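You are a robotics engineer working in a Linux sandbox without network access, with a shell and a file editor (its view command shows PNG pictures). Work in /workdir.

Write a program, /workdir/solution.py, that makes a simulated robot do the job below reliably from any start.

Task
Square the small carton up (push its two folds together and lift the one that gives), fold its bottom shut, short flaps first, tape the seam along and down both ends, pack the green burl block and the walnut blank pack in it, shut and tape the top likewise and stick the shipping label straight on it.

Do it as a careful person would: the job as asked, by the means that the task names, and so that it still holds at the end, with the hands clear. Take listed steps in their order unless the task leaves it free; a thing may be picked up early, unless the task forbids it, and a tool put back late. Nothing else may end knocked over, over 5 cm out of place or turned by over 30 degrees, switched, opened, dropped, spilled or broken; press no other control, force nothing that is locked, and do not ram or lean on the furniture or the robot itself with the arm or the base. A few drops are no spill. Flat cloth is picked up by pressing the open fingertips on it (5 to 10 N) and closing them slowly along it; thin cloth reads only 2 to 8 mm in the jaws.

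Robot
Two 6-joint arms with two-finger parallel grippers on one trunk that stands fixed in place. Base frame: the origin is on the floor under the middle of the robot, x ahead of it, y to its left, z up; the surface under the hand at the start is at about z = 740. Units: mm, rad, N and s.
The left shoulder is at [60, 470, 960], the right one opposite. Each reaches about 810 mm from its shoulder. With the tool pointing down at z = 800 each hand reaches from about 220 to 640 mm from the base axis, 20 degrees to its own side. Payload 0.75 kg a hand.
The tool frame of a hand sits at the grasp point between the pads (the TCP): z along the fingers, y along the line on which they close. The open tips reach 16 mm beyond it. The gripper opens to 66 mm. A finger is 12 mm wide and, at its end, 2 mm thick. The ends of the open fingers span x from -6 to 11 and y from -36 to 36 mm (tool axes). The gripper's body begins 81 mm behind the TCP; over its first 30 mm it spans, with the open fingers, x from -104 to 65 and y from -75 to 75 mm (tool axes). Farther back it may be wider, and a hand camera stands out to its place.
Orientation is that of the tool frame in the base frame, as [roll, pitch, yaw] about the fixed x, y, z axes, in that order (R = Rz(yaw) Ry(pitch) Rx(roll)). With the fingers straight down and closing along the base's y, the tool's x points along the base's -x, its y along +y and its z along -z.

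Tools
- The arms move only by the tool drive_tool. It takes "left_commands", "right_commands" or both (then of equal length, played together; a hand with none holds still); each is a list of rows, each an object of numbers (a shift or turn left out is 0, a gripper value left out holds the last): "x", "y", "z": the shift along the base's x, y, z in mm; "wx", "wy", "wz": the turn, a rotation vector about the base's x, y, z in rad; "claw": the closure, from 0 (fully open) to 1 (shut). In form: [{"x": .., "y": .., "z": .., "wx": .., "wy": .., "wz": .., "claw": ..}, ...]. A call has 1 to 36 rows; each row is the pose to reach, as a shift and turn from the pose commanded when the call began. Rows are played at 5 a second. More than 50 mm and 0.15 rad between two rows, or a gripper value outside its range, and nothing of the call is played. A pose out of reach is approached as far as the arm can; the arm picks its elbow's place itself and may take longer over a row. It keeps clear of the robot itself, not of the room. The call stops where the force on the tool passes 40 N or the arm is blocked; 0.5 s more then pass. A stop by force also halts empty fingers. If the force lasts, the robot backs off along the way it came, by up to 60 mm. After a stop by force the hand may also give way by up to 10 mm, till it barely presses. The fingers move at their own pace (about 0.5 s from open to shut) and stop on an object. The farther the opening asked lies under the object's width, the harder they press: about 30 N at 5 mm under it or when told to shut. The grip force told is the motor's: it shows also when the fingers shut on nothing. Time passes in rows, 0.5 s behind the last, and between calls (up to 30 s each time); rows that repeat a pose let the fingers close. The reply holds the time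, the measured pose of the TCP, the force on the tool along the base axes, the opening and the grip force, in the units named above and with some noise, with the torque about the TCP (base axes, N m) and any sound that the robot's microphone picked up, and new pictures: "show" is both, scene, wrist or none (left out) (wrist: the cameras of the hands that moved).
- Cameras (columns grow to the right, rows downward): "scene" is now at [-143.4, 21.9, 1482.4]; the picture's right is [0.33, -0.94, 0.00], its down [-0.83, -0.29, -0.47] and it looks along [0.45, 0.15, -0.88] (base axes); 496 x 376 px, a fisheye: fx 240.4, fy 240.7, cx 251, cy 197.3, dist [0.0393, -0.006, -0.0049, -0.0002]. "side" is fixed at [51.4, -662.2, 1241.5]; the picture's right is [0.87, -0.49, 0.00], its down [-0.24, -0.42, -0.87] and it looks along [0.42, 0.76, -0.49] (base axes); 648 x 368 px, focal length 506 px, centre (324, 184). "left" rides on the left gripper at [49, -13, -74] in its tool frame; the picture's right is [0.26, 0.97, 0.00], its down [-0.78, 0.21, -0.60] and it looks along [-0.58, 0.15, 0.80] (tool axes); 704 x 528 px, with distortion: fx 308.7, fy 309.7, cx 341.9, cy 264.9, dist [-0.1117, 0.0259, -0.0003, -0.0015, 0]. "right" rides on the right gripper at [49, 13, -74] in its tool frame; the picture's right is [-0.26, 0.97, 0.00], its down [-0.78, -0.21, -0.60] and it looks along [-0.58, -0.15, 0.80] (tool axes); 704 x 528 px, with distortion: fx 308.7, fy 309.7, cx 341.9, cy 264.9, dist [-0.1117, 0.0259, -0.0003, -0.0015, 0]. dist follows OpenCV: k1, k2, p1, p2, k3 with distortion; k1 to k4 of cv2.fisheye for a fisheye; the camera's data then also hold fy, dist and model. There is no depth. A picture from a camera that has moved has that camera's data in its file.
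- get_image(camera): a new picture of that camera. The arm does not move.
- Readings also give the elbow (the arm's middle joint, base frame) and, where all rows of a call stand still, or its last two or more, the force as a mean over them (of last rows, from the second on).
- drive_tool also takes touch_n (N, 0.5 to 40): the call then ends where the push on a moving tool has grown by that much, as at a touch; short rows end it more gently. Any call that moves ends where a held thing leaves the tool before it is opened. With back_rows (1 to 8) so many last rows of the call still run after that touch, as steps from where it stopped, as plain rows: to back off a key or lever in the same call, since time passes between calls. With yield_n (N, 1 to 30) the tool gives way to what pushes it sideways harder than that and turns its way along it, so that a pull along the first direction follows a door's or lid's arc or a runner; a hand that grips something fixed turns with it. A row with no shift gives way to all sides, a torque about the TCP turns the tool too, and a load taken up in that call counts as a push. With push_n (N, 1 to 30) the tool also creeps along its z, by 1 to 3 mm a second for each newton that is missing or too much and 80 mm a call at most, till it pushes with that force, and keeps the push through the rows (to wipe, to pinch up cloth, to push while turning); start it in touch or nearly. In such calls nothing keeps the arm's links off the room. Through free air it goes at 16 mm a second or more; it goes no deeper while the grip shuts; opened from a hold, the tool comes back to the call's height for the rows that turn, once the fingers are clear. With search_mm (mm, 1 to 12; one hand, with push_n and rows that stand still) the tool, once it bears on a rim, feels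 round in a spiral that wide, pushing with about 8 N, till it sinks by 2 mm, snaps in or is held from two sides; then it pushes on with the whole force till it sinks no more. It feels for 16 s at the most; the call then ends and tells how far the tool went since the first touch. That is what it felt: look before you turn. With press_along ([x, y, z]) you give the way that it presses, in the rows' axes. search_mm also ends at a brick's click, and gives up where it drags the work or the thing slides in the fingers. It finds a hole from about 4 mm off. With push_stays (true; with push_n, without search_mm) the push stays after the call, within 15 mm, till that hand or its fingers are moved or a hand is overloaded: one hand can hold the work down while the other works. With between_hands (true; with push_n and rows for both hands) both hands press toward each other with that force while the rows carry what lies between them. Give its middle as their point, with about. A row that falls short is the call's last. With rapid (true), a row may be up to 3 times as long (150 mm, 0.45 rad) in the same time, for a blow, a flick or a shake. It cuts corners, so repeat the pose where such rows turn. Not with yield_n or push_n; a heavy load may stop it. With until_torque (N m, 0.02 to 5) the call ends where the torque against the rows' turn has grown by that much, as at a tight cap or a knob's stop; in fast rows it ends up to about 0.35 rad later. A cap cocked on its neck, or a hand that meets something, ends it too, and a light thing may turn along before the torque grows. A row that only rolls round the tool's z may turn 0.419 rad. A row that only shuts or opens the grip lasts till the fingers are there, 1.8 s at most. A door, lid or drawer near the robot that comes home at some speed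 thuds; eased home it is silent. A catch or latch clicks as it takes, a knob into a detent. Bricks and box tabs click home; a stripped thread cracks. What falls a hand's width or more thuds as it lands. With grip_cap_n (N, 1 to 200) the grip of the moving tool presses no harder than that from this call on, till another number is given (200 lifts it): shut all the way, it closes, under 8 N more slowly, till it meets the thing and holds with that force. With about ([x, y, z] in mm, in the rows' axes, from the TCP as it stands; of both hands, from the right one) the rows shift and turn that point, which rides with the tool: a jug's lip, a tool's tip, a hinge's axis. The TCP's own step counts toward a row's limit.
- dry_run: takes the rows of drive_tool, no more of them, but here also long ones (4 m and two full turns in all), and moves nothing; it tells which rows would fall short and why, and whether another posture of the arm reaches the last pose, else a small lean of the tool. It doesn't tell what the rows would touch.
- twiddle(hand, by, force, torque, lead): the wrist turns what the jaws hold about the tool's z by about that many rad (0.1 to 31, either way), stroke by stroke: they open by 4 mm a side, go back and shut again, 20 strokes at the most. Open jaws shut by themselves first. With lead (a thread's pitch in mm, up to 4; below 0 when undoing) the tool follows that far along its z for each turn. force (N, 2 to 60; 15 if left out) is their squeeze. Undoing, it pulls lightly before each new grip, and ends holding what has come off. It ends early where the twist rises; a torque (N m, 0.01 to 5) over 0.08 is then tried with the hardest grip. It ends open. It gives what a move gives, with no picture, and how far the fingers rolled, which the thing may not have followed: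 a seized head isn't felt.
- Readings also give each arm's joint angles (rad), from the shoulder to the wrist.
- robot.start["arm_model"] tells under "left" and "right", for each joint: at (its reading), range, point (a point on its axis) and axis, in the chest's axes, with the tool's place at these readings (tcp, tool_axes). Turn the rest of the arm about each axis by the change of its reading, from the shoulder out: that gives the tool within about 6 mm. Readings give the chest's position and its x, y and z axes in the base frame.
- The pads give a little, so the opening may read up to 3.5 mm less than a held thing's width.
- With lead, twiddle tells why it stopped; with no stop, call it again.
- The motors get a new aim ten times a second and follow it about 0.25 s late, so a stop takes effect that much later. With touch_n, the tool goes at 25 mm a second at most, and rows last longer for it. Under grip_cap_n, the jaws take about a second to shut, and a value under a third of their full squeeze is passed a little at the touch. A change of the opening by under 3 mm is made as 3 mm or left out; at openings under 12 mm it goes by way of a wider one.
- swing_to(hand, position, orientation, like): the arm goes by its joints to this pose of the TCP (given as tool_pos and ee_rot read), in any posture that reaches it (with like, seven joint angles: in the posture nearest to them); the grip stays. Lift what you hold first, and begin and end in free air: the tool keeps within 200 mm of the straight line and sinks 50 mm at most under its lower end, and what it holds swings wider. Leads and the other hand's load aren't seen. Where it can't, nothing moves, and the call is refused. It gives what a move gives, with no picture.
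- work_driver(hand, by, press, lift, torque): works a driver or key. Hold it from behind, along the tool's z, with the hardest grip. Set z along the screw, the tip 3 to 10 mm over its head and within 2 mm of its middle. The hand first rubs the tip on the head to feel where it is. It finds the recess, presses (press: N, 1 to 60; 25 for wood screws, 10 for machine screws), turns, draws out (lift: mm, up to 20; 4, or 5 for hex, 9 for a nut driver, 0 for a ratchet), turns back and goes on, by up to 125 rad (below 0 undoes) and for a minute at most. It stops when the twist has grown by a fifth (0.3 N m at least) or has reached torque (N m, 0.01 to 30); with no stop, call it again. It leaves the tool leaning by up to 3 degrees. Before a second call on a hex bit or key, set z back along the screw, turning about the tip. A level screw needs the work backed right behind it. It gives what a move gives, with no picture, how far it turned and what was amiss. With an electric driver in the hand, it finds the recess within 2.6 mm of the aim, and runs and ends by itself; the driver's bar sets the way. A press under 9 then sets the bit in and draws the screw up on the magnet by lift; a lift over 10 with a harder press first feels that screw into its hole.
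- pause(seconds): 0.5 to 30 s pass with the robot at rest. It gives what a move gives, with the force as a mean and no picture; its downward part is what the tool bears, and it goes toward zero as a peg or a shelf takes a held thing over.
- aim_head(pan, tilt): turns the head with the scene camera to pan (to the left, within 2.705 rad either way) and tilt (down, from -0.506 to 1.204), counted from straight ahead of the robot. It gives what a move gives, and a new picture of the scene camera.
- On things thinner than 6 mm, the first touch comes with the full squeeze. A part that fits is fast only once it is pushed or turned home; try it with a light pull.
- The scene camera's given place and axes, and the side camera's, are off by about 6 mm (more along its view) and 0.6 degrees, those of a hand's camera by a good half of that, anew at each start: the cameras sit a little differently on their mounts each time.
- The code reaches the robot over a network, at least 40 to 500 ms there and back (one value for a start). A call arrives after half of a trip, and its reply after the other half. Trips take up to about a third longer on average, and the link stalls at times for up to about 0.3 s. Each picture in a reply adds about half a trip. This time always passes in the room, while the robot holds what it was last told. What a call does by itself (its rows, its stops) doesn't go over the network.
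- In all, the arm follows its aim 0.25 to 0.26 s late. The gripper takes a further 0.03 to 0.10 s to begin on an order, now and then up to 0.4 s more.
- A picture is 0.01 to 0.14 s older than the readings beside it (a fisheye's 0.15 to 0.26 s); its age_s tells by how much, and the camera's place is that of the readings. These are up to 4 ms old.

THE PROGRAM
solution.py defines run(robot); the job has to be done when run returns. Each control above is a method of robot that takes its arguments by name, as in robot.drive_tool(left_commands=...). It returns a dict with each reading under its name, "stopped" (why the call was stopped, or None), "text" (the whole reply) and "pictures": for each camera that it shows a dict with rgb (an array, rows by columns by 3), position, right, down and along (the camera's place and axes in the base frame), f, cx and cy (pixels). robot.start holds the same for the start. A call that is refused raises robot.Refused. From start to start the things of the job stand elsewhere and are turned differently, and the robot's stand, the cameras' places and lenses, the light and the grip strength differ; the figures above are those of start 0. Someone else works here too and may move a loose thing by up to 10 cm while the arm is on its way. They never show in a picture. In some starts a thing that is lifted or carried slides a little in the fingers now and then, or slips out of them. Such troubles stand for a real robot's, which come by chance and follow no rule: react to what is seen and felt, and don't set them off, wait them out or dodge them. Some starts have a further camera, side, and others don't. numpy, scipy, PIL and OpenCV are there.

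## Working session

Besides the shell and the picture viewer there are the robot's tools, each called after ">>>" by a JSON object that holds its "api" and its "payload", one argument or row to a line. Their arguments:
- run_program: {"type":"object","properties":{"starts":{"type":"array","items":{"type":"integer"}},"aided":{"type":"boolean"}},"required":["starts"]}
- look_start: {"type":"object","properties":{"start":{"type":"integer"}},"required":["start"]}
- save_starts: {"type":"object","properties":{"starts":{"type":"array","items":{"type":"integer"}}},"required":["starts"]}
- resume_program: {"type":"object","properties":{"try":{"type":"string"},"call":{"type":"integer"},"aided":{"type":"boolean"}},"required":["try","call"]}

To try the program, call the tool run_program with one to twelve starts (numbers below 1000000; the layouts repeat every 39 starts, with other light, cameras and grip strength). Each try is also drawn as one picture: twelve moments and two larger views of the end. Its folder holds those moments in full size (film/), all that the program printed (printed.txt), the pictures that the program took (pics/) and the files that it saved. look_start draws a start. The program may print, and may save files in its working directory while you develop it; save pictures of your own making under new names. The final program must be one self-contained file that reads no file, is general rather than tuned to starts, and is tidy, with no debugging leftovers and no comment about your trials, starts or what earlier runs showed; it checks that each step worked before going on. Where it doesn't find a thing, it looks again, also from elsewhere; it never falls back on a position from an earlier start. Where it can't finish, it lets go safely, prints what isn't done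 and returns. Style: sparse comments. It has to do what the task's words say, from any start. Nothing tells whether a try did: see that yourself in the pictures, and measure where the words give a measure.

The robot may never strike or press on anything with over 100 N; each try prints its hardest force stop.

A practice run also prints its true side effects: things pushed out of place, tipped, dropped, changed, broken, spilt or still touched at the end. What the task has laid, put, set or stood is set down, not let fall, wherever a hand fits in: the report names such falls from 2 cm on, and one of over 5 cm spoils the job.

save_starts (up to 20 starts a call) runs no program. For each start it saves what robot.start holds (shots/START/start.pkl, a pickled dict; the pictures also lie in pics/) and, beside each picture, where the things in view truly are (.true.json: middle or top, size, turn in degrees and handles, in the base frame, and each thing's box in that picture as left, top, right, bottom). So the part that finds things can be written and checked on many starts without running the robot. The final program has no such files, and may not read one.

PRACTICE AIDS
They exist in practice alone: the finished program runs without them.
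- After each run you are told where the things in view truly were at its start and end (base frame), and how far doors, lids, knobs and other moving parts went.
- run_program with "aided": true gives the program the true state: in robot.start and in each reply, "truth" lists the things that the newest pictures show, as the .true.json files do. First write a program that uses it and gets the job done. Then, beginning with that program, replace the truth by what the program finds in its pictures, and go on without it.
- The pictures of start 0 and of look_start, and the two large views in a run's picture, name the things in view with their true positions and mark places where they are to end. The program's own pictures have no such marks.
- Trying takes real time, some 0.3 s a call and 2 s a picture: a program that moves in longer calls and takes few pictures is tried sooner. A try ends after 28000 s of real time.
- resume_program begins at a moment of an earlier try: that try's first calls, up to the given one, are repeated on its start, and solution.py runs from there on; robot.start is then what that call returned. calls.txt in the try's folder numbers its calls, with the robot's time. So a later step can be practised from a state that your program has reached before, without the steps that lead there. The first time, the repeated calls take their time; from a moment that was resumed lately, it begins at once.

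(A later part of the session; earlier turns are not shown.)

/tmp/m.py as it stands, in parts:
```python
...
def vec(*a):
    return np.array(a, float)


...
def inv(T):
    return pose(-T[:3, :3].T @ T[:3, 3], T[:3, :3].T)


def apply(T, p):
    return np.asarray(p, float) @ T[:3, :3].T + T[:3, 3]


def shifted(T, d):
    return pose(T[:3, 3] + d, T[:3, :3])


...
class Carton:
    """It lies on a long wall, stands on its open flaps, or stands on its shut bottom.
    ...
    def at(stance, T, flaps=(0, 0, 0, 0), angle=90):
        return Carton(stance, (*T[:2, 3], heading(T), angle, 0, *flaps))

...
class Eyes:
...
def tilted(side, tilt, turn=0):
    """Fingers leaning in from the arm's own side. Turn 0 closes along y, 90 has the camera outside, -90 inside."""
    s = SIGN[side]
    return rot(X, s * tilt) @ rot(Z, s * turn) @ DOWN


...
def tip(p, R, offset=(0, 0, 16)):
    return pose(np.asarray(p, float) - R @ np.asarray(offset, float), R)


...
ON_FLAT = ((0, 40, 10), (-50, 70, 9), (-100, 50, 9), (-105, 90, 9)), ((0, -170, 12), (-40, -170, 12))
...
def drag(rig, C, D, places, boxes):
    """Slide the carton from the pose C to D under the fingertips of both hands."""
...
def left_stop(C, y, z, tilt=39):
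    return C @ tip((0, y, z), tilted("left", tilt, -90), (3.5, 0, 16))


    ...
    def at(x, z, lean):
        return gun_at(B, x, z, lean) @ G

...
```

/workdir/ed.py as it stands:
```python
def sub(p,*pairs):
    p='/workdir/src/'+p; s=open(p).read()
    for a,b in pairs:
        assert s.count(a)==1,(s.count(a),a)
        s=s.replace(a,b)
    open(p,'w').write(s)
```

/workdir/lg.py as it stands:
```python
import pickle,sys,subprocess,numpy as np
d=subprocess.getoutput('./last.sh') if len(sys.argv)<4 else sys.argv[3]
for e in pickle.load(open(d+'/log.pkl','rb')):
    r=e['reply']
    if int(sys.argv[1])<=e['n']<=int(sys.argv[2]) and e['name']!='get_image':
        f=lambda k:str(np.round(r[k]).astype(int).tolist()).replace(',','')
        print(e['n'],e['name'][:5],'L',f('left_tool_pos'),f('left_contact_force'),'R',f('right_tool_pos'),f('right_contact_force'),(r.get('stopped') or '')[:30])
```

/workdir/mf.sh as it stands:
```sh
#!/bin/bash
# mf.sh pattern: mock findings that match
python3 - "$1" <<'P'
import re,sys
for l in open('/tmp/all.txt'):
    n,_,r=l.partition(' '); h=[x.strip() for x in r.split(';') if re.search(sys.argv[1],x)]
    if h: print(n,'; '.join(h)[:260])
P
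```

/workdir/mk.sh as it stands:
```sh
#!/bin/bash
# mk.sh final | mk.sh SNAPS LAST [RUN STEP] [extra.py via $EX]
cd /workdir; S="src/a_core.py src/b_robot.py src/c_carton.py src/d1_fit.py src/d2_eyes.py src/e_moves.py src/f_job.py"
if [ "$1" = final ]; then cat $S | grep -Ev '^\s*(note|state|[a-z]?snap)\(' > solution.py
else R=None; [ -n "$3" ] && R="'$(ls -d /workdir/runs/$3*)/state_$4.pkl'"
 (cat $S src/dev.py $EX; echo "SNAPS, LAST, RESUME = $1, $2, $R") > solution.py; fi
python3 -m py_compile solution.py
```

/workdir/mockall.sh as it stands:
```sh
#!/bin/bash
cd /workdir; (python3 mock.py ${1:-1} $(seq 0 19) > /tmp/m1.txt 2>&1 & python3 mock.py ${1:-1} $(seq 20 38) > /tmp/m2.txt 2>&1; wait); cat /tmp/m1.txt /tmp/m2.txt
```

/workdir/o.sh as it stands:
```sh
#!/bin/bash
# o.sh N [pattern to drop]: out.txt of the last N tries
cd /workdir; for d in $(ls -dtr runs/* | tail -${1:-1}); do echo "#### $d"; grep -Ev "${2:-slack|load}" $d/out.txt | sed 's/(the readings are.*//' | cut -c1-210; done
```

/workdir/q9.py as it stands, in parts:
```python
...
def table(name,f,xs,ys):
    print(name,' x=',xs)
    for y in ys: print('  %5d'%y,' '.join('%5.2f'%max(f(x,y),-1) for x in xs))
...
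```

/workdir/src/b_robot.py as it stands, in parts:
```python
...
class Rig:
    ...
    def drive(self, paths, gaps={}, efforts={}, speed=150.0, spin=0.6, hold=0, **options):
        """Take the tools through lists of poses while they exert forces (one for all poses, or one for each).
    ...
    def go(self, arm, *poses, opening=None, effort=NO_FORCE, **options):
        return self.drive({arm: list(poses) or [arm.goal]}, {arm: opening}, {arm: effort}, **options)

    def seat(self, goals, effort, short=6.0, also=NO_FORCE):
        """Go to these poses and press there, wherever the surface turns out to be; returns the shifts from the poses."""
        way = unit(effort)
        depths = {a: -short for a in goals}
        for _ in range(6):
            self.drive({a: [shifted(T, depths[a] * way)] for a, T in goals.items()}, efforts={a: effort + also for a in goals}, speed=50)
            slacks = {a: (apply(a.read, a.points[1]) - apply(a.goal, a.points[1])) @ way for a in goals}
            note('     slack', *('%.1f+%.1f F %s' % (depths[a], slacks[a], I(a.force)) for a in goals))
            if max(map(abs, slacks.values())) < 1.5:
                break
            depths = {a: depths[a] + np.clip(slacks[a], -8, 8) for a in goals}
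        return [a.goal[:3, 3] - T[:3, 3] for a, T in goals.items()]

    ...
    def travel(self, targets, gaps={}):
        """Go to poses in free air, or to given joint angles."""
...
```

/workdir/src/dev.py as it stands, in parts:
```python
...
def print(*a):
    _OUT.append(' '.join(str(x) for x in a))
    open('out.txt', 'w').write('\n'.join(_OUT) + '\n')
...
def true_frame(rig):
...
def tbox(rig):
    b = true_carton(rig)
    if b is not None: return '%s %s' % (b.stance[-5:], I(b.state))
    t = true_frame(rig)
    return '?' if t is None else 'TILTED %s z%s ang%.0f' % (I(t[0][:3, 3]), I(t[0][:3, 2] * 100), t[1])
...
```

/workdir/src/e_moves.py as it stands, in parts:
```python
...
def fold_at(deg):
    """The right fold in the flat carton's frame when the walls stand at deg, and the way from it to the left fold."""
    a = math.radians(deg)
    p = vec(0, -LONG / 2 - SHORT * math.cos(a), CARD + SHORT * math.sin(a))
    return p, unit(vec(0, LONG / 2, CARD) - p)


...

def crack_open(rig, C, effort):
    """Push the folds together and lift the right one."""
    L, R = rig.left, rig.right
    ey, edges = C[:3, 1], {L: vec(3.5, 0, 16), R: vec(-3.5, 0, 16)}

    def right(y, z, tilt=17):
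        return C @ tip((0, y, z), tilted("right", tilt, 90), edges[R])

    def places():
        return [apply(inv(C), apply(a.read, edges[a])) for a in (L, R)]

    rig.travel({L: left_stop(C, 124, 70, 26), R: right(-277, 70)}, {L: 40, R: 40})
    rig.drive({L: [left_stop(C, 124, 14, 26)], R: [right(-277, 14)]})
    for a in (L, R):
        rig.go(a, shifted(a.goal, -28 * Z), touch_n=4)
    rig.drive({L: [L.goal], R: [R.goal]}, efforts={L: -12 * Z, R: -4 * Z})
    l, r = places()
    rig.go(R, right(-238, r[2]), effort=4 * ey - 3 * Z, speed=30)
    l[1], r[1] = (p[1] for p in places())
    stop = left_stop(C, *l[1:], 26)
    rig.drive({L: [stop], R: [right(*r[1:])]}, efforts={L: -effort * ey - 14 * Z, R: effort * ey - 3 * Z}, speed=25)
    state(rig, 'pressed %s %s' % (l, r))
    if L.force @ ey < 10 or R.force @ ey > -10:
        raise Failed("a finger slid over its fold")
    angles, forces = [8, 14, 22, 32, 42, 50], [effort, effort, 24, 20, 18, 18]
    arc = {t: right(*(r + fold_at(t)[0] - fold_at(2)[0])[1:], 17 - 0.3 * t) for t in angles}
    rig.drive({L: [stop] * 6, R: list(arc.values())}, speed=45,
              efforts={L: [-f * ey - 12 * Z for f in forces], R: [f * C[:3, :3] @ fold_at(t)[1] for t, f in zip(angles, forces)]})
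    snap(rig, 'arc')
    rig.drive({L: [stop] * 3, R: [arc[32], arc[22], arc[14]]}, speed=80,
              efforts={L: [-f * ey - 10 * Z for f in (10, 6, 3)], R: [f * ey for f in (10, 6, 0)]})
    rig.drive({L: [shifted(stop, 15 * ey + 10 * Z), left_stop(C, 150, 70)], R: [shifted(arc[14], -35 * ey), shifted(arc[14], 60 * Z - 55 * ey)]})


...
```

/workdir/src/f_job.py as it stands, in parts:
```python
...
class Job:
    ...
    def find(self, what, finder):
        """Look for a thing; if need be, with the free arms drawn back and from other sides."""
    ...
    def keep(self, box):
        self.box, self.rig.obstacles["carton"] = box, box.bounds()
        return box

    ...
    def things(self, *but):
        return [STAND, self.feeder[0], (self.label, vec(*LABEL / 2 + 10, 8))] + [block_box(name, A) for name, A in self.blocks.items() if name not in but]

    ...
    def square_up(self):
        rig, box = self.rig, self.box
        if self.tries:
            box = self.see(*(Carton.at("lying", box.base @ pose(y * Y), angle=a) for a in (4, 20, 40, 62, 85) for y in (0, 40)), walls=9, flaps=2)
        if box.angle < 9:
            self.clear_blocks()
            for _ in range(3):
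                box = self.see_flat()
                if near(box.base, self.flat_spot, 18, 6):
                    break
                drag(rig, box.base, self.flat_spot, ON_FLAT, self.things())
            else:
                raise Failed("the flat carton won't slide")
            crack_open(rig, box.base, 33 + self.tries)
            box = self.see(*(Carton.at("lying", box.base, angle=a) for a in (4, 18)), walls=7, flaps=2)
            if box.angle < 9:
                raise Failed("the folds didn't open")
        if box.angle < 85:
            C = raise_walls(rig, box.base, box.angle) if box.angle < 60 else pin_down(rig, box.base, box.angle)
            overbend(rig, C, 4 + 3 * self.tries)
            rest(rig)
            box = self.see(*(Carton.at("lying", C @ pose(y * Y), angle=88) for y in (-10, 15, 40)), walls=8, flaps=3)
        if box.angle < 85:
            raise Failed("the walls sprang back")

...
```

```bash
cd /workdir && ./o.sh 1 'green' | sed -n '/== 2/,$p' | head -150
```

```text
== 2 square the carton up: call 36 t=65
[38 t65] see lying [397 -136 0 2 0 0 0 0 0] 1.00 true lying [395 -135 0 2 0 0 0 0 0]
     slack -6.0+6.4 F [-3 7 16] -6.0+-1.9 F [-2 -2 20]
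     slack 0.4+-0.1 F [-8 14 23] -7.9+0.1 F [0 0 12]
[45 t80] see lying [363 -133 -2 2 0 0 0 0 0] 1.00 true lying [361 -134 -2 2 0 0 0 0 0]
[53 t101] pressed [ -3.2 130.8  -0. ] [   8.4 -251.3    7.9] | L e[-3 2 0] F[3 22 9] g40 | R e[6 1 1] F[2 -26 -1] g39 
[54 t104] arc | L e[-4 3 0] F[2 14 10] g40 | R e[8 -25 3] F[-2 -28 8] g40 TILTED [366 -183 804] z[100 2 0] ang2
[57 t109] see lying [365 -116 0 2 0 1 -1 -1 0] 0.82 true lying [362 -116 0 2 0 0 0 0 0]
  FAILED: the folds didn't open
[65 t124] see lying [365 -116 0 1 0 1 -1 -1 0] 0.81 true lying [362 -116 0 2 0 0 0 0 0]
[67 t124] see lying [364 -116 0 2 0 0 0 0 0] 1.00 true lying [362 -116 0 2 0 0 0 0 0]
     slack -6.0+6.3 F [-3 5 14] -6.0+-1.7 F [-3 -4 20]
     slack 0.3+0.1 F [-5 11 21] -7.7+0.1 F [1 0 11]
[74 t141] see lying [356 -134 -1 2 0 0 0 0 0] 1.00 true lying [354 -134 -2 2 0 0 0 0 0]
[82 t162] pressed [ -2.2 131.4   0.3] [   8.7 -250.3    7.9] | L e[-2 2 0] F[5 24 8] g40 | R e[2 1 1] F[1 -25 -2] g39 
[83 t166] arc | L e[-3 3 0] F[3 13 7] g40 | R e[9 -24 3] F[-1 -25 7] g40 TILTED [359 -182 804] z[100 3 0] ang2
[86 t170] see lying [357 -116 0 1 0 0 -1 -2 0] 0.80 true lying [353 -115 0 2 0 0 0 0 0]
  FAILED: the folds didn't open
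[94 t185] see lying [356 -116 0 2 0 1 -1 -1 0] 0.80 true lying [354 -115 0 2 0 0 0 0 0]
[96 t185] see lying [355 -116 0 2 0 0 0 0 0] 1.00 true lying [354 -115 0 2 0 0 0 0 0]
     slack -6.0+6.3 F [-3 7 15] -6.0+-1.7 F [-2 -4 21]
     slack 0.3+0.0 F [-6 13 23] -7.7+0.0 F [1 1 13]
[103 t202] see lying [357 -135 -1 2 0 0 0 0 0] 1.00 true lying [355 -136 -1 2 0 0 0 0 0]
[111 t222] pressed [ -1.  129.6   0.3] [   6.4 -252.4    7.3] | L e[-1 3 0] F[4 24 7] g40 | R e[3 2 1] F[1 -26 0] g39 
[112 t226] arc | L e[-1 3 0] F[2 15 8] g40 | R e[7 -24 1] F[-1 -27 6] g39 TILTED [360 -185 803] z[100 3 0] ang2
[115 t230] see lying [358 -119 0 2 0 2 -1 -2 0] 0.81 true lying [355 -118 0 2 0 0 0 0 0]
  FAILED: the folds didn't open
[123 t246] see lying [358 -119 -1 2 0 0 -1 -2 0] 0.80 true lying [355 -118 0 2 0 0 0 0 0]
[125 t246] see lying [356 -119 0 2 0 0 0 0 0] 1.00 true lying [355 -118 0 2 0 0 0 0 0]
[132 t263] pressed [ -5.  126.7   0.1] [   4.9 -254.9    7.1] | L e[-3 3 0] F[1 30 11] g40 | R e[2 2 2] F[2 -30 0] g39 
[133 t267] arc | L e[-3 3 0] F[0 17 11] g40 | R e[11 -24 3] F[0 -28 8] g40 TILTED [363 -171 804] z[100 5 0] ang2
[136 t271] see lying [359 -106 1 2 0 0 -1 -1 0] 0.82 true lying [356 -105 1 2 0 0 0 0 0]
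  FAILED: the folds didn't open
[144 t287] see lying [359 -105 1 1 0 1 -1 -1 0] 0.82 true lying [356 -105 1 2 0 0 0 0 0]
[146 t287] see lying [357 -105 1 2 0 0 0 0 0] 1.00 true lying [356 -105 1 2 0 0 0 0 0]
     slack -6.0+6.2 F [-3 6 16] -6.0+-1.4 F [-4 -6 20]
     slack 0.2+0.1 F [-6 14 22] -7.4+0.0 F [0 1 12]
[153 t303] see lying [359 -136 -2 2 0 0 0 0 0] 1.00 true lying [358 -136 -2 2 0 0 0 0 0]
  [161] STOPPED stopped in row 10 (left hand): the arm was blocked (hand on something 
  FAILED: stopped in row 10 (left hand): the arm was blocked (hand on something outside); the commanded pose is now the measured one
EXC Failed('stopped in row 10 (left hand): the arm was blocked (hand on something outside); the commanded pose is now the measured one') [('attempt', 1543), ('attempt', 1538), ('square_up', 1702), ('crack_open'
```

```bash
cd /workdir && cat > /tmp/e.py <<'E'
from ed import sub
sub('b_robot.py',('''    def seat(self''','''    def trim(self, arm, T, axes=(1, 1, 1), **options):
        """Go to T as closely as the joints' friction allows."""
        arm.goal, error = arm.goal, np.zeros(3)
        for _ in range(4):
            self.go(arm, shifted(T, error), **options)
            miss = (T - arm.read)[:3, 3] * axes
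            if np.abs(miss).max() < 0.7:
                break
            error += 0.8 * miss

    def seat(self'''),('arm.goal, error = arm.goal, np.zeros(3)','error = np.zeros(3)'))
E
python3 /tmp/e.py
cat > ex/crack.py <<'E'
def probe(rig, C, h, tilt, ltilt, turn=90):
    L, R = rig.left, rig.right
    ey, edges = C[:3, 1], {L: vec(3.5, 0, 16), R: vec(-3.5 * np.sign(turn), 0, 16)}
    def right(y, z): return C @ tip((0, y, z), tilted("right", tilt, turn), edges[R])
    def places(): return [apply(inv(C), apply(a.read, edges[a])) for a in (L, R)]
    rig.travel({L: left_stop(C, 124, 70, ltilt), R: right(-277, 70)}, {L: 40, R: 40})
    rig.drive({L: [left_stop(C, 124, 14, ltilt)], R: [right(-277, 14)]})
    for a in (L, R): rig.go(a, shifted(a.goal, -28 * Z), touch_n=4)
    rig.drive({L: [L.goal], R: [R.goal]}, efforts={L: -12 * Z, R: -4 * Z})
    l, r = places()
    rig.trim(R, right(-274, r[2] + h), Z); z0 = places()[1][2] - r[2]
    rig.go(R, shifted(R.goal, 36 * ey), speed=30); z1 = places()[1][2] - r[2]
    l[1], r[1] = (p[1] for p in places()); base = r[2]; r[2] = places()[1][2]
    stop = left_stop(C, *l[1:], ltilt)
    rig.drive({L: [stop], R: [right(*r[1:])]}, efforts={L: -14 * ey - 14 * Z, R: 14 * ey}, speed=25)
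    out = []
    for f in (14, 19, 24, 29, 34):
        rig.drive({L: [stop], R: [right(r[1], r[2] + 9)]}, efforts={L: -f * ey - 14 * Z, R: f * ey}, speed=25)
        a = true_frame(rig)[1]
        out.append('%d:%.0fN z%.0f a%.1f' % (f, -R.force @ ey, places()[1][2] - base, a))
        if a > 3.5: break
    print('h', h, 'tilt', tilt, ltilt, turn, 'z %.1f %.1f' % (z0, z1), *out)
    rig.drive({L: [stop], R: [right(*r[1:])]}, efforts={L: -4 * ey - 8 * Z, R: 4 * ey})
    rig.drive({L: [shifted(stop, 15 * ey + 10 * Z), left_stop(C, 150, 70)], R: [right(r[1] - 25, r[2] + 5), right(r[1] - 40, 70)]})
def square_up(self):
    for v in ((7.5, 17, 26), (5.5, 17, 26), (7.5, 17, 33), (0, 0, 26), (0, 10, 26, -90), (9, 17, 26)):
        box = Carton.at("lying", self.find("the flat carton", find_flat), angle=2); self.keep(box)
        drag(self.rig, box.base, shifted(self.flat_spot, -40 * Y), ON_FLAT, self.things())
        box = Carton.at("lying", self.find("the flat carton", find_flat), angle=2); self.keep(box)
        print('start', tbox(self.rig))
        probe(self.rig, box.base, *v)
Job.square_up = square_up
E
EX=ex/crack.py ./mk.sh 1 2 074 2; python3 lg.py 158 161
```

```text
158 drive L [364 0 753] [-1 0 3] R [355 -422 761] [2 1 4] stopped in row 1 (right hand):
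159 drive L [363 1 753] [2 -4 5] R [357 -422 762] [0 0 2] 
160 drive L [364 3 753] [0 1 12] R [359 -396 762] [-3 -12 0] 
161 drive L [365 7 753] [0 1 5] R [354 -392 762] [0 -2 1] stopped in row 10 (left hand):
```

>>> {"api": "resume_program", "payload": {
  "try": "074_start3",
  "call": 36,
  "aided": true
}}

```text
start 3: the program ran to its end; ended at 357 s after 163 calls; force stops 0; side effects: none; picture: runs/075_start3/film.png
truly, at the start (base frame, mm): small carton middle [395.0, -135.0, 742.0], turned -90.0 degrees; green burl block middle [372.0, 79.0, 757.0], turned 9.0 degrees; small carton inside top [350.0, -135.0, 818.0], turned -90.0 degrees; walnut blank pack middle [317.0, 241.0, 751.0], turned 10.0 degrees; shipping label middle [505.0, 140.0, 815.0], turned -90.0 degrees; small carton left bottom flap middle [310.0, -100.0, 748.0], turned to 0.0 degrees (shut 90.0, open 0.0); small carton front bottom flap middle [306.0, -135.0, 742.0], turned to 0.0 degrees (shut 90.0, open 0.0); small carton left wall middle [395.0, -100.0, 748.0], turned to 2.0 degrees (shut 90.0, open 0.0); small carton back bottom flap middle [306.0, -285.0, 751.0], turned to 0.0 degrees (shut 90.0, open 0.0); small carton left top flap middle [480.0, -100.0, 748.0], turned to 0.0 degrees (shut 90.0, open 0.0); small carton back wall middle [395.0, -285.0, 751.0], turned to 178.0 degrees (shut 90.0, open 0.0); small carton front top flap middle [484.0, -135.0, 742.0], turned to 0.0 degrees (shut 90.0, open 0.0); maple pen blank middle [347.0, 315.0, 785.0], turned -90.0 degrees; small carton right bottom flap middle [310.0, -320.0, 744.0], turned to -0.0 degrees (shut 90.0, open 0.0); label feeder middle [531.0, 140.0, 777.0], turned -90.0 degrees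; small carton back top flap middle [484.0, -285.0, 751.0], turned to 0.0 degrees (shut 90.0, open 0.0)
truly, at the end (base frame, mm): small carton middle [347.0, -169.0, 742.0], turned -87.0 degrees; green burl block middle [315.0, 236.0, 779.0], turned -169.0 degrees; small carton inside top [302.0, -172.0, 818.0], turned -87.0 degrees; walnut blank pack middle [317.0, 241.0, 751.0], turned 10.0 degrees; shipping label middle [505.0, 140.0, 815.0], turned -90.0 degrees; small carton left wall middle [345.0, -134.0, 748.0], turned to 2.0 degrees (shut 90.0, open 0.0); small carton right wall middle [357.0, -354.0, 744.0], turned to 2.0 degrees (shut 90.0, open 0.0); red tape gun middle [459.0, -567.0, 769.0], turned -117.0 degrees; small carton left top flap middle [430.0, -130.0, 748.0], turned to 0.0 degrees (shut 90.0, open 0.0); small carton left bottom flap middle [260.0, -139.0, 748.0], turned to 0.3 degrees (shut 90.0, open 0.0); small carton right bottom flap middle [272.0, -359.0, 744.0], turned to 0.2 degrees (shut 90.0, open 0.0); small carton right top flap middle [442.0, -350.0, 744.0], turned to -0.1 degrees (shut 90.0, open 0.0); small carton back wall middle [355.0, -319.0, 751.0], turned to 178.0 degrees (shut 90.0, open 0.0); small carton front top flap middle [436.0, -165.0, 742.0], turned to 0.1 degrees (shut 90.0, open 0.0); small carton back bottom flap middle [266.0, -324.0, 751.0], turned to 0.1 degrees (shut 90.0, open 0.0); small carton front bottom flap middle [258.0, -174.0, 742.0], turned to 0.0 degrees (shut 90.0, open 0.0)
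truly, parts that move: small carton left bottom flap turns from 90 (shut) to 0 (open) degrees: 0 at the start, 0 to 0.4 on the way, 0.3 at the end; small carton front bottom flap turns from 90 (shut) to 0 (open) degrees: 0 at the start, 0 to 0.4 on the way, 0 at the end; small carton left wall turns from 90 (shut) to 0 (open) degrees: 2 at the start, 2 to 6.8 on the way, 2 at the end; small carton back bottom flap turns from 90 (shut) to 0 (open) degrees: 0 at the start, 0 to 0.1 on the way, 0.1 at the end; small carton left top flap turns from 90 (shut) to 0 (open) degrees: 0 at the start, 0 to 0 on the way, 0 at the end; small carton back wall turns from 90 (shut) to 0 (open) degrees: 178 at the start, 173.1 to 178 on the way, 178 at the end; small carton front top flap turns from 90 (shut) to 0 (open) degrees: 0 at the start, 0 to 0.1 on the way, 0.1 at the end; small carton right bottom flap turns from 90 (shut) to 0 (open) degrees: -0 at the start, -0 to 0.2 on the way, 0.2 at the end
```

```bash
cd /workdir && ./o.sh 1
```

```text
#### runs/075_start3
== 2 square the carton up: call 36 t=65
start lying [357 -176 -2 2 0 0 0 0 0]
h 7.5 tilt 17 26 90 z 7.5 6.6 14:6N z17 a2.0 19:12N z18 a2.0 24:15N z18 a2.0 29:21N z18 a2.0 34:23N z18 a6.2
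start lying [354 -177 -1 2 0 0 0 0 0]
h 5.5 tilt 17 26 90 z 5.7 4.6 14:7N z15 a2.9 19:10N z16 a5.2
start lying [353 -179 -1 2 0 0 0 0 0]
h 7.5 tilt 17 33 90 z 7.4 6.5 14:6N z19 a2.0 19:-0N z20 a2.0 24:-0N z20 a2.0 29:0N z21 a2.0 34:0N z21 a2.0
start lying [348 -175 2 2 0 0 0 0 0]
h 0 tilt 0 26 90 z 0.3 3.3 14:6N z16 a2.0 19:11N z16 a2.0 24:14N z16 a2.0 29:21N z16 a6.8
start lying [347 -179 2 2 0 0 0 0 0]
h 0 tilt 10 26 -90 z 0.2 1.6 14:7N z11 a2.0 19:11N z13 a2.1 24:17N z13 a2.1 29:19N z13 a2.1 34:25N z13 a2.1
start lying [349 -178 2 2 0 0 0 0 0]
h 9 tilt 17 26 90 z 8.9 7.1 14:8N z18 a2.0 19:12N z18 a2.1 24:14N z18 a2.1 29:19N z19 a6.3
== 3 stand it on end: call 199 t=357
== END t=357
```

```bash
cd /workdir && cat > /tmp/e.py <<'E'
from ed import sub
sub('e_moves.py',('''def crack_open(rig, C, effort):
    """Push the folds together and lift the right one."""''','''def crack_open(rig, C, tilt, height, effort=34):
    """Push the folds together and lift the right one.

    It gives only if pushed above its lower ply: by the edges of upright fingers, or by tips held a little off the table."""'''),
('''    def right(y, z, tilt=17):
        return C @ tip((0, y, z), tilted("right", tilt, 90), edges[R])''','''    def right(y, z, angle=0):
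        return C @ tip((0, y, z), tilted("right", tilt * (1 - angle / 55), 90), edges[R])'''),
('''    rig.go(R, right(-238, r[2]), effort=4 * ey - 3 * Z, speed=30)
''','''    if height:
        r[2] += height
        rig.trim(R, right(-274, r[2]), Z)
        rig.go(R, shifted(R.goal, 38 * ey), speed=30)
    else:
        rig.go(R, right(-238, r[2]), effort=4 * ey - 3 * Z, speed=30)
'''),
('''R: effort * ey - 3 * Z}, speed=25)''','''R: effort * ey - 2 * Z}, speed=25)'''),
('''    angles, forces = [8, 14, 22, 32, 42, 50], [effort, effort, 24, 20, 18, 18]
    arc = {t: right(*(r + fold_at(t)[0] - fold_at(2)[0])[1:], 17 - 0.3 * t) for t in angles}
    rig.drive({L: [stop] * 6, R: list(arc.values())}, speed=45,''','''    angles, forces = [4, 6, 8, 14, 22, 32, 42, 50], [effort] * 3 + [28, 22, 20, 18, 18]
    arc = {t: right(*(r + fold_at(t)[0] - fold_at(2)[0])[1:], t) for t in angles}
    rig.drive({L: [stop] * 8, R: list(arc.values())}, speed=45,'''))
sub('f_job.py',('crack_open(rig, box.base, 33 + self.tries)','crack_open(rig, box.base, *((-2, 0), (17, 5), (-5, 0), (17, 3.5), (17, 6.5))[self.tries])'))
E
python3 /tmp/e.py; ./mockall.sh > /tmp/all.txt; ./mf.sh 'FAIL|Error|crack' | head; ./mk.sh 1 11 074 2
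```

```text
27 FAIL the left hand can't reach [ 241. -129. 1028.] in shut_bottom/shut/fold_short_flaps/approach
```

>>> {"api": "resume_program", "payload": {
  "try": "074_start3",
  "call": 36,
  "aided": true
}}

```text
start 3: the program ran to its end; ended at 276 s after 98 calls; force stops 4, the hardest at 44 N; side effects: none; picture: runs/076_start3/film.png
truly, at the start (base frame, mm): small carton middle [395.0, -135.0, 742.0], turned -90.0 degrees; green burl block middle [372.0, 79.0, 757.0], turned 9.0 degrees; small carton inside top [350.0, -135.0, 818.0], turned -90.0 degrees; walnut blank pack middle [317.0, 241.0, 751.0], turned 10.0 degrees; shipping label middle [505.0, 140.0, 815.0], turned -90.0 degrees; small carton left bottom flap middle [310.0, -100.0, 748.0], turned to 0.0 degrees (shut 90.0, open 0.0); small carton front bottom flap middle [306.0, -135.0, 742.0], turned to 0.0 degrees (shut 90.0, open 0.0); small carton left wall middle [395.0, -100.0, 748.0], turned to 2.0 degrees (shut 90.0, open 0.0); small carton back bottom flap middle [306.0, -285.0, 751.0], turned to 0.0 degrees (shut 90.0, open 0.0); small carton left top flap middle [480.0, -100.0, 748.0], turned to 0.0 degrees (shut 90.0, open 0.0); small carton back wall middle [395.0, -285.0, 751.0], turned to 178.0 degrees (shut 90.0, open 0.0); small carton front top flap middle [484.0, -135.0, 742.0], turned to 0.0 degrees (shut 90.0, open 0.0); maple pen blank middle [347.0, 315.0, 785.0], turned -90.0 degrees; small carton right bottom flap middle [310.0, -320.0, 744.0], turned to -0.0 degrees (shut 90.0, open 0.0); label feeder middle [531.0, 140.0, 777.0], turned -90.0 degrees; small carton back top flap middle [484.0, -285.0, 751.0], turned to 0.0 degrees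 (shut 90.0, open 0.0)
truly, at the end (base frame, mm): small carton middle [369.0, -69.0, 742.0], turned -86.0 degrees; green burl block middle [319.0, 239.0, 779.0], turned -169.0 degrees; small carton inside top [324.0, -72.0, 818.0], turned -86.0 degrees; walnut blank pack middle [318.0, 242.0, 751.0], turned 10.0 degrees; shipping label middle [505.0, 140.0, 815.0], turned -90.0 degrees; maple pen blank middle [347.0, 405.0, 785.0], turned -90.0 degrees; maple pen blank middle [347.0, 360.0, 785.0], turned -90.0 degrees; blue sealing ring middle [281.0, 387.0, 767.0], turned -90.0 degrees; wide steel washer middle [281.0, 443.0, 767.0], turned -90.0 degrees; maple pen blank middle [347.0, 315.0, 785.0], turned -90.0 degrees; black dial gauge middle [347.0, 550.0, 787.0], turned -90.0 degrees; inlet valve middle [342.0, 492.0, 774.0], turned -90.0 degrees; wide steel washer middle [281.0, 499.0, 767.0], turned -90.0 degrees; push-in hose tail middle [347.0, 448.0, 769.0], turned -90.0 degrees; blue sealing ring middle [281.0, 331.0, 767.0], turned -90.0 degrees; fittings board middle [315.0, 440.0, 755.0], turned -90.0 degrees
truly, parts that move: small carton left bottom flap turns from 90 (shut) to 0 (open) degrees: 0 at the start, 0 to 0 on the way, 0 at the end; small carton front bottom flap turns from 90 (shut) to 0 (open) degrees: 0 at the start, 0 to 0.1 on the way, 0 at the end; small carton left wall turns from 90 (shut) to 0 (open) degrees: 2 at the start, 2 to 54.4 on the way, 13.9 at the end; small carton back bottom flap turns from 90 (shut) to 0 (open) degrees: 0 at the start, 0 to 0.3 on the way, 0.3 at the end; small carton left top flap turns from 90 (shut) to 0 (open) degrees: 0 at the start, 0 to 0 on the way, 0 at the end; small carton back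 wall turns from 90 (shut) to 0 (open) degrees: 178 at the start, 125.6 to 178 on the way, 166.1 at the end; small carton front top flap turns from 90 (shut) to 0 (open) degrees: 0 at the start, 0 to 0 on the way, 0 at the end; small carton right bottom flap turns from 90 (shut) to 0 (open) degrees: -0 at the start, -0 to 0.1 on the way, -0 at the end
```

```bash
cd /workdir && ./o.sh 1 | head -130
```

```text
#### runs/076_start3
== 2 square the carton up: call 36 t=65
[37 t65] green [316 238 762] y13 true [315 236 779] y-169 t0; walnu [316 238 740] y13 true [317 241 751] y10 t0;
[38 t65] see lying [397 -136 0 2 0 0 0 0 0] 1.00 true ?
[45 t80] see lying [362 -133 -2 2 0 0 0 0 0] 1.00 true lying [360 -134 -2 2 0 0 0 0 0]
[53 t100] pressed [ -1.5 131.2  -0. ] [   2.7 -252.2    0.6] | L e[-3 2 0] F[1 27 10] g40 | R e[6 1 3] F[3 -27 -1] g39 
[54 t104] arc | L e[-3 4 0] F[2 16 10] g40 | R e[8 -25 1] F[-3 -29 8] g39 TILTED [360 -182 801] z[100 2 0] ang2
[57 t108] see lying [361 -115 0 2 0 1 -1 -1 0] 0.81 true lying [358 -114 0 2 0 0 0 0 0]
  FAILED: the folds didn't open
[65 t123] see lying [361 -115 0 2 0 1 -1 -1 0] 0.80 true ?
[66 t123] green [315 237 762] y13 true [315 236 779] y-169 t0; walnu [315 237 740] y13 true [317 241 751] y10 t0;
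[67 t123] see lying [360 -114 0 2 0 0 0 0 0] 1.00 true ?
[74 t140] see lying [355 -134 -2 2 0 0 0 0 0] 1.00 true lying [353 -134 -2 2 0 0 0 0 0]
[85 t163] pressed [ -3.3 130.    0.2] [   9.  -251.6   13. ] | L e[-3 1 0] F[2 23 8] g40 | R e[5 1 3] F[2 -25 -1] g39 
[86 t167] arc | L e[-5 1 0] F[4 6 5] g39 | R e[1 12 4] F[0 -5 0] g40 lying [354 -123 1 54 0 0 0 0 0]
[89 t171] see lying [350 -123 0 22 0 0 -2 0 0] 0.78 true lying [353 -122 1 17 0 0 0 0 0]
  [95] STOPPED stopped in row 16 (right hand): the force on the tool passed its limit
  FAILED: stopped in row 16 (right hand): the force on the tool passed its limit at 44 N 
[103 t199] see lying [357 -97 2 19 0 0 -2 2 0] 0.77 true ?
  [107] STOPPED stopped in row 16 (right hand): the force on the tool passed its limit
  FAILED: stopped in row 16 (right hand): the force on the tool passed its limit at 44 N 
[115 t228] see lying [366 -72 4 17 0 0 -2 1 0] 0.79 true ?
  [117] STOPPED stopped in row 5 (left hand): the force on the tool passed its limit a
  FAILED: stopped in row 5 (left hand): the force on the tool passed its limit at 41 N 
[125 t252] see lying [366 -72 4 18 0 0 -1 1 0] 0.79 true ?
  [127] STOPPED stopped in row 5 (left hand): the force on the tool passed its limit a
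  FAILED: stopped in row 5 (left hand): the force on the tool passed its limit at 40 N 
EXC Failed('stopped in row 5 (left hand): the force on the tool passed its limit at 40 N 
```

```bash
cd /workdir && ls && wc -l src/*.py
```

```text
__pycache__
an1.py
an2.py
an3.py
an4.py
cal_cmd.pkl
cal_free.pkl
cal_load.pkl
crop.py
ed.py
ex
k1.py
last.sh
lay.py
layouts.pkl
lg.py
lib.py
mf.sh
mk.sh
mock.py
mock_extra.py
mockall.sh
mont.py
o.sh
p.sh
pics
plib.py
q1.py
q2.py
q20.py
q21.py
q22.py
q3.py
q4.py
q5.py
q6.py
q7.py
q8.py
q9.py
r1.py
r2.py
r3.py
runs
shots
solution.py
src
src_ctx6
start0
t1.py
t2.py
t3.py
t4.py
t5.py
t6.py
t7.py
t8.py
t9.py
tab.py
tab2.py
v
  229 src/a_core.py
  266 src/b_robot.py
   63 src/c_carton.py
  115 src/d1_fit.py
  234 src/d2_eyes.py
  121 src/dev.py
  607 src/e_moves.py
  416 src/f_job.py
 2051 total
```

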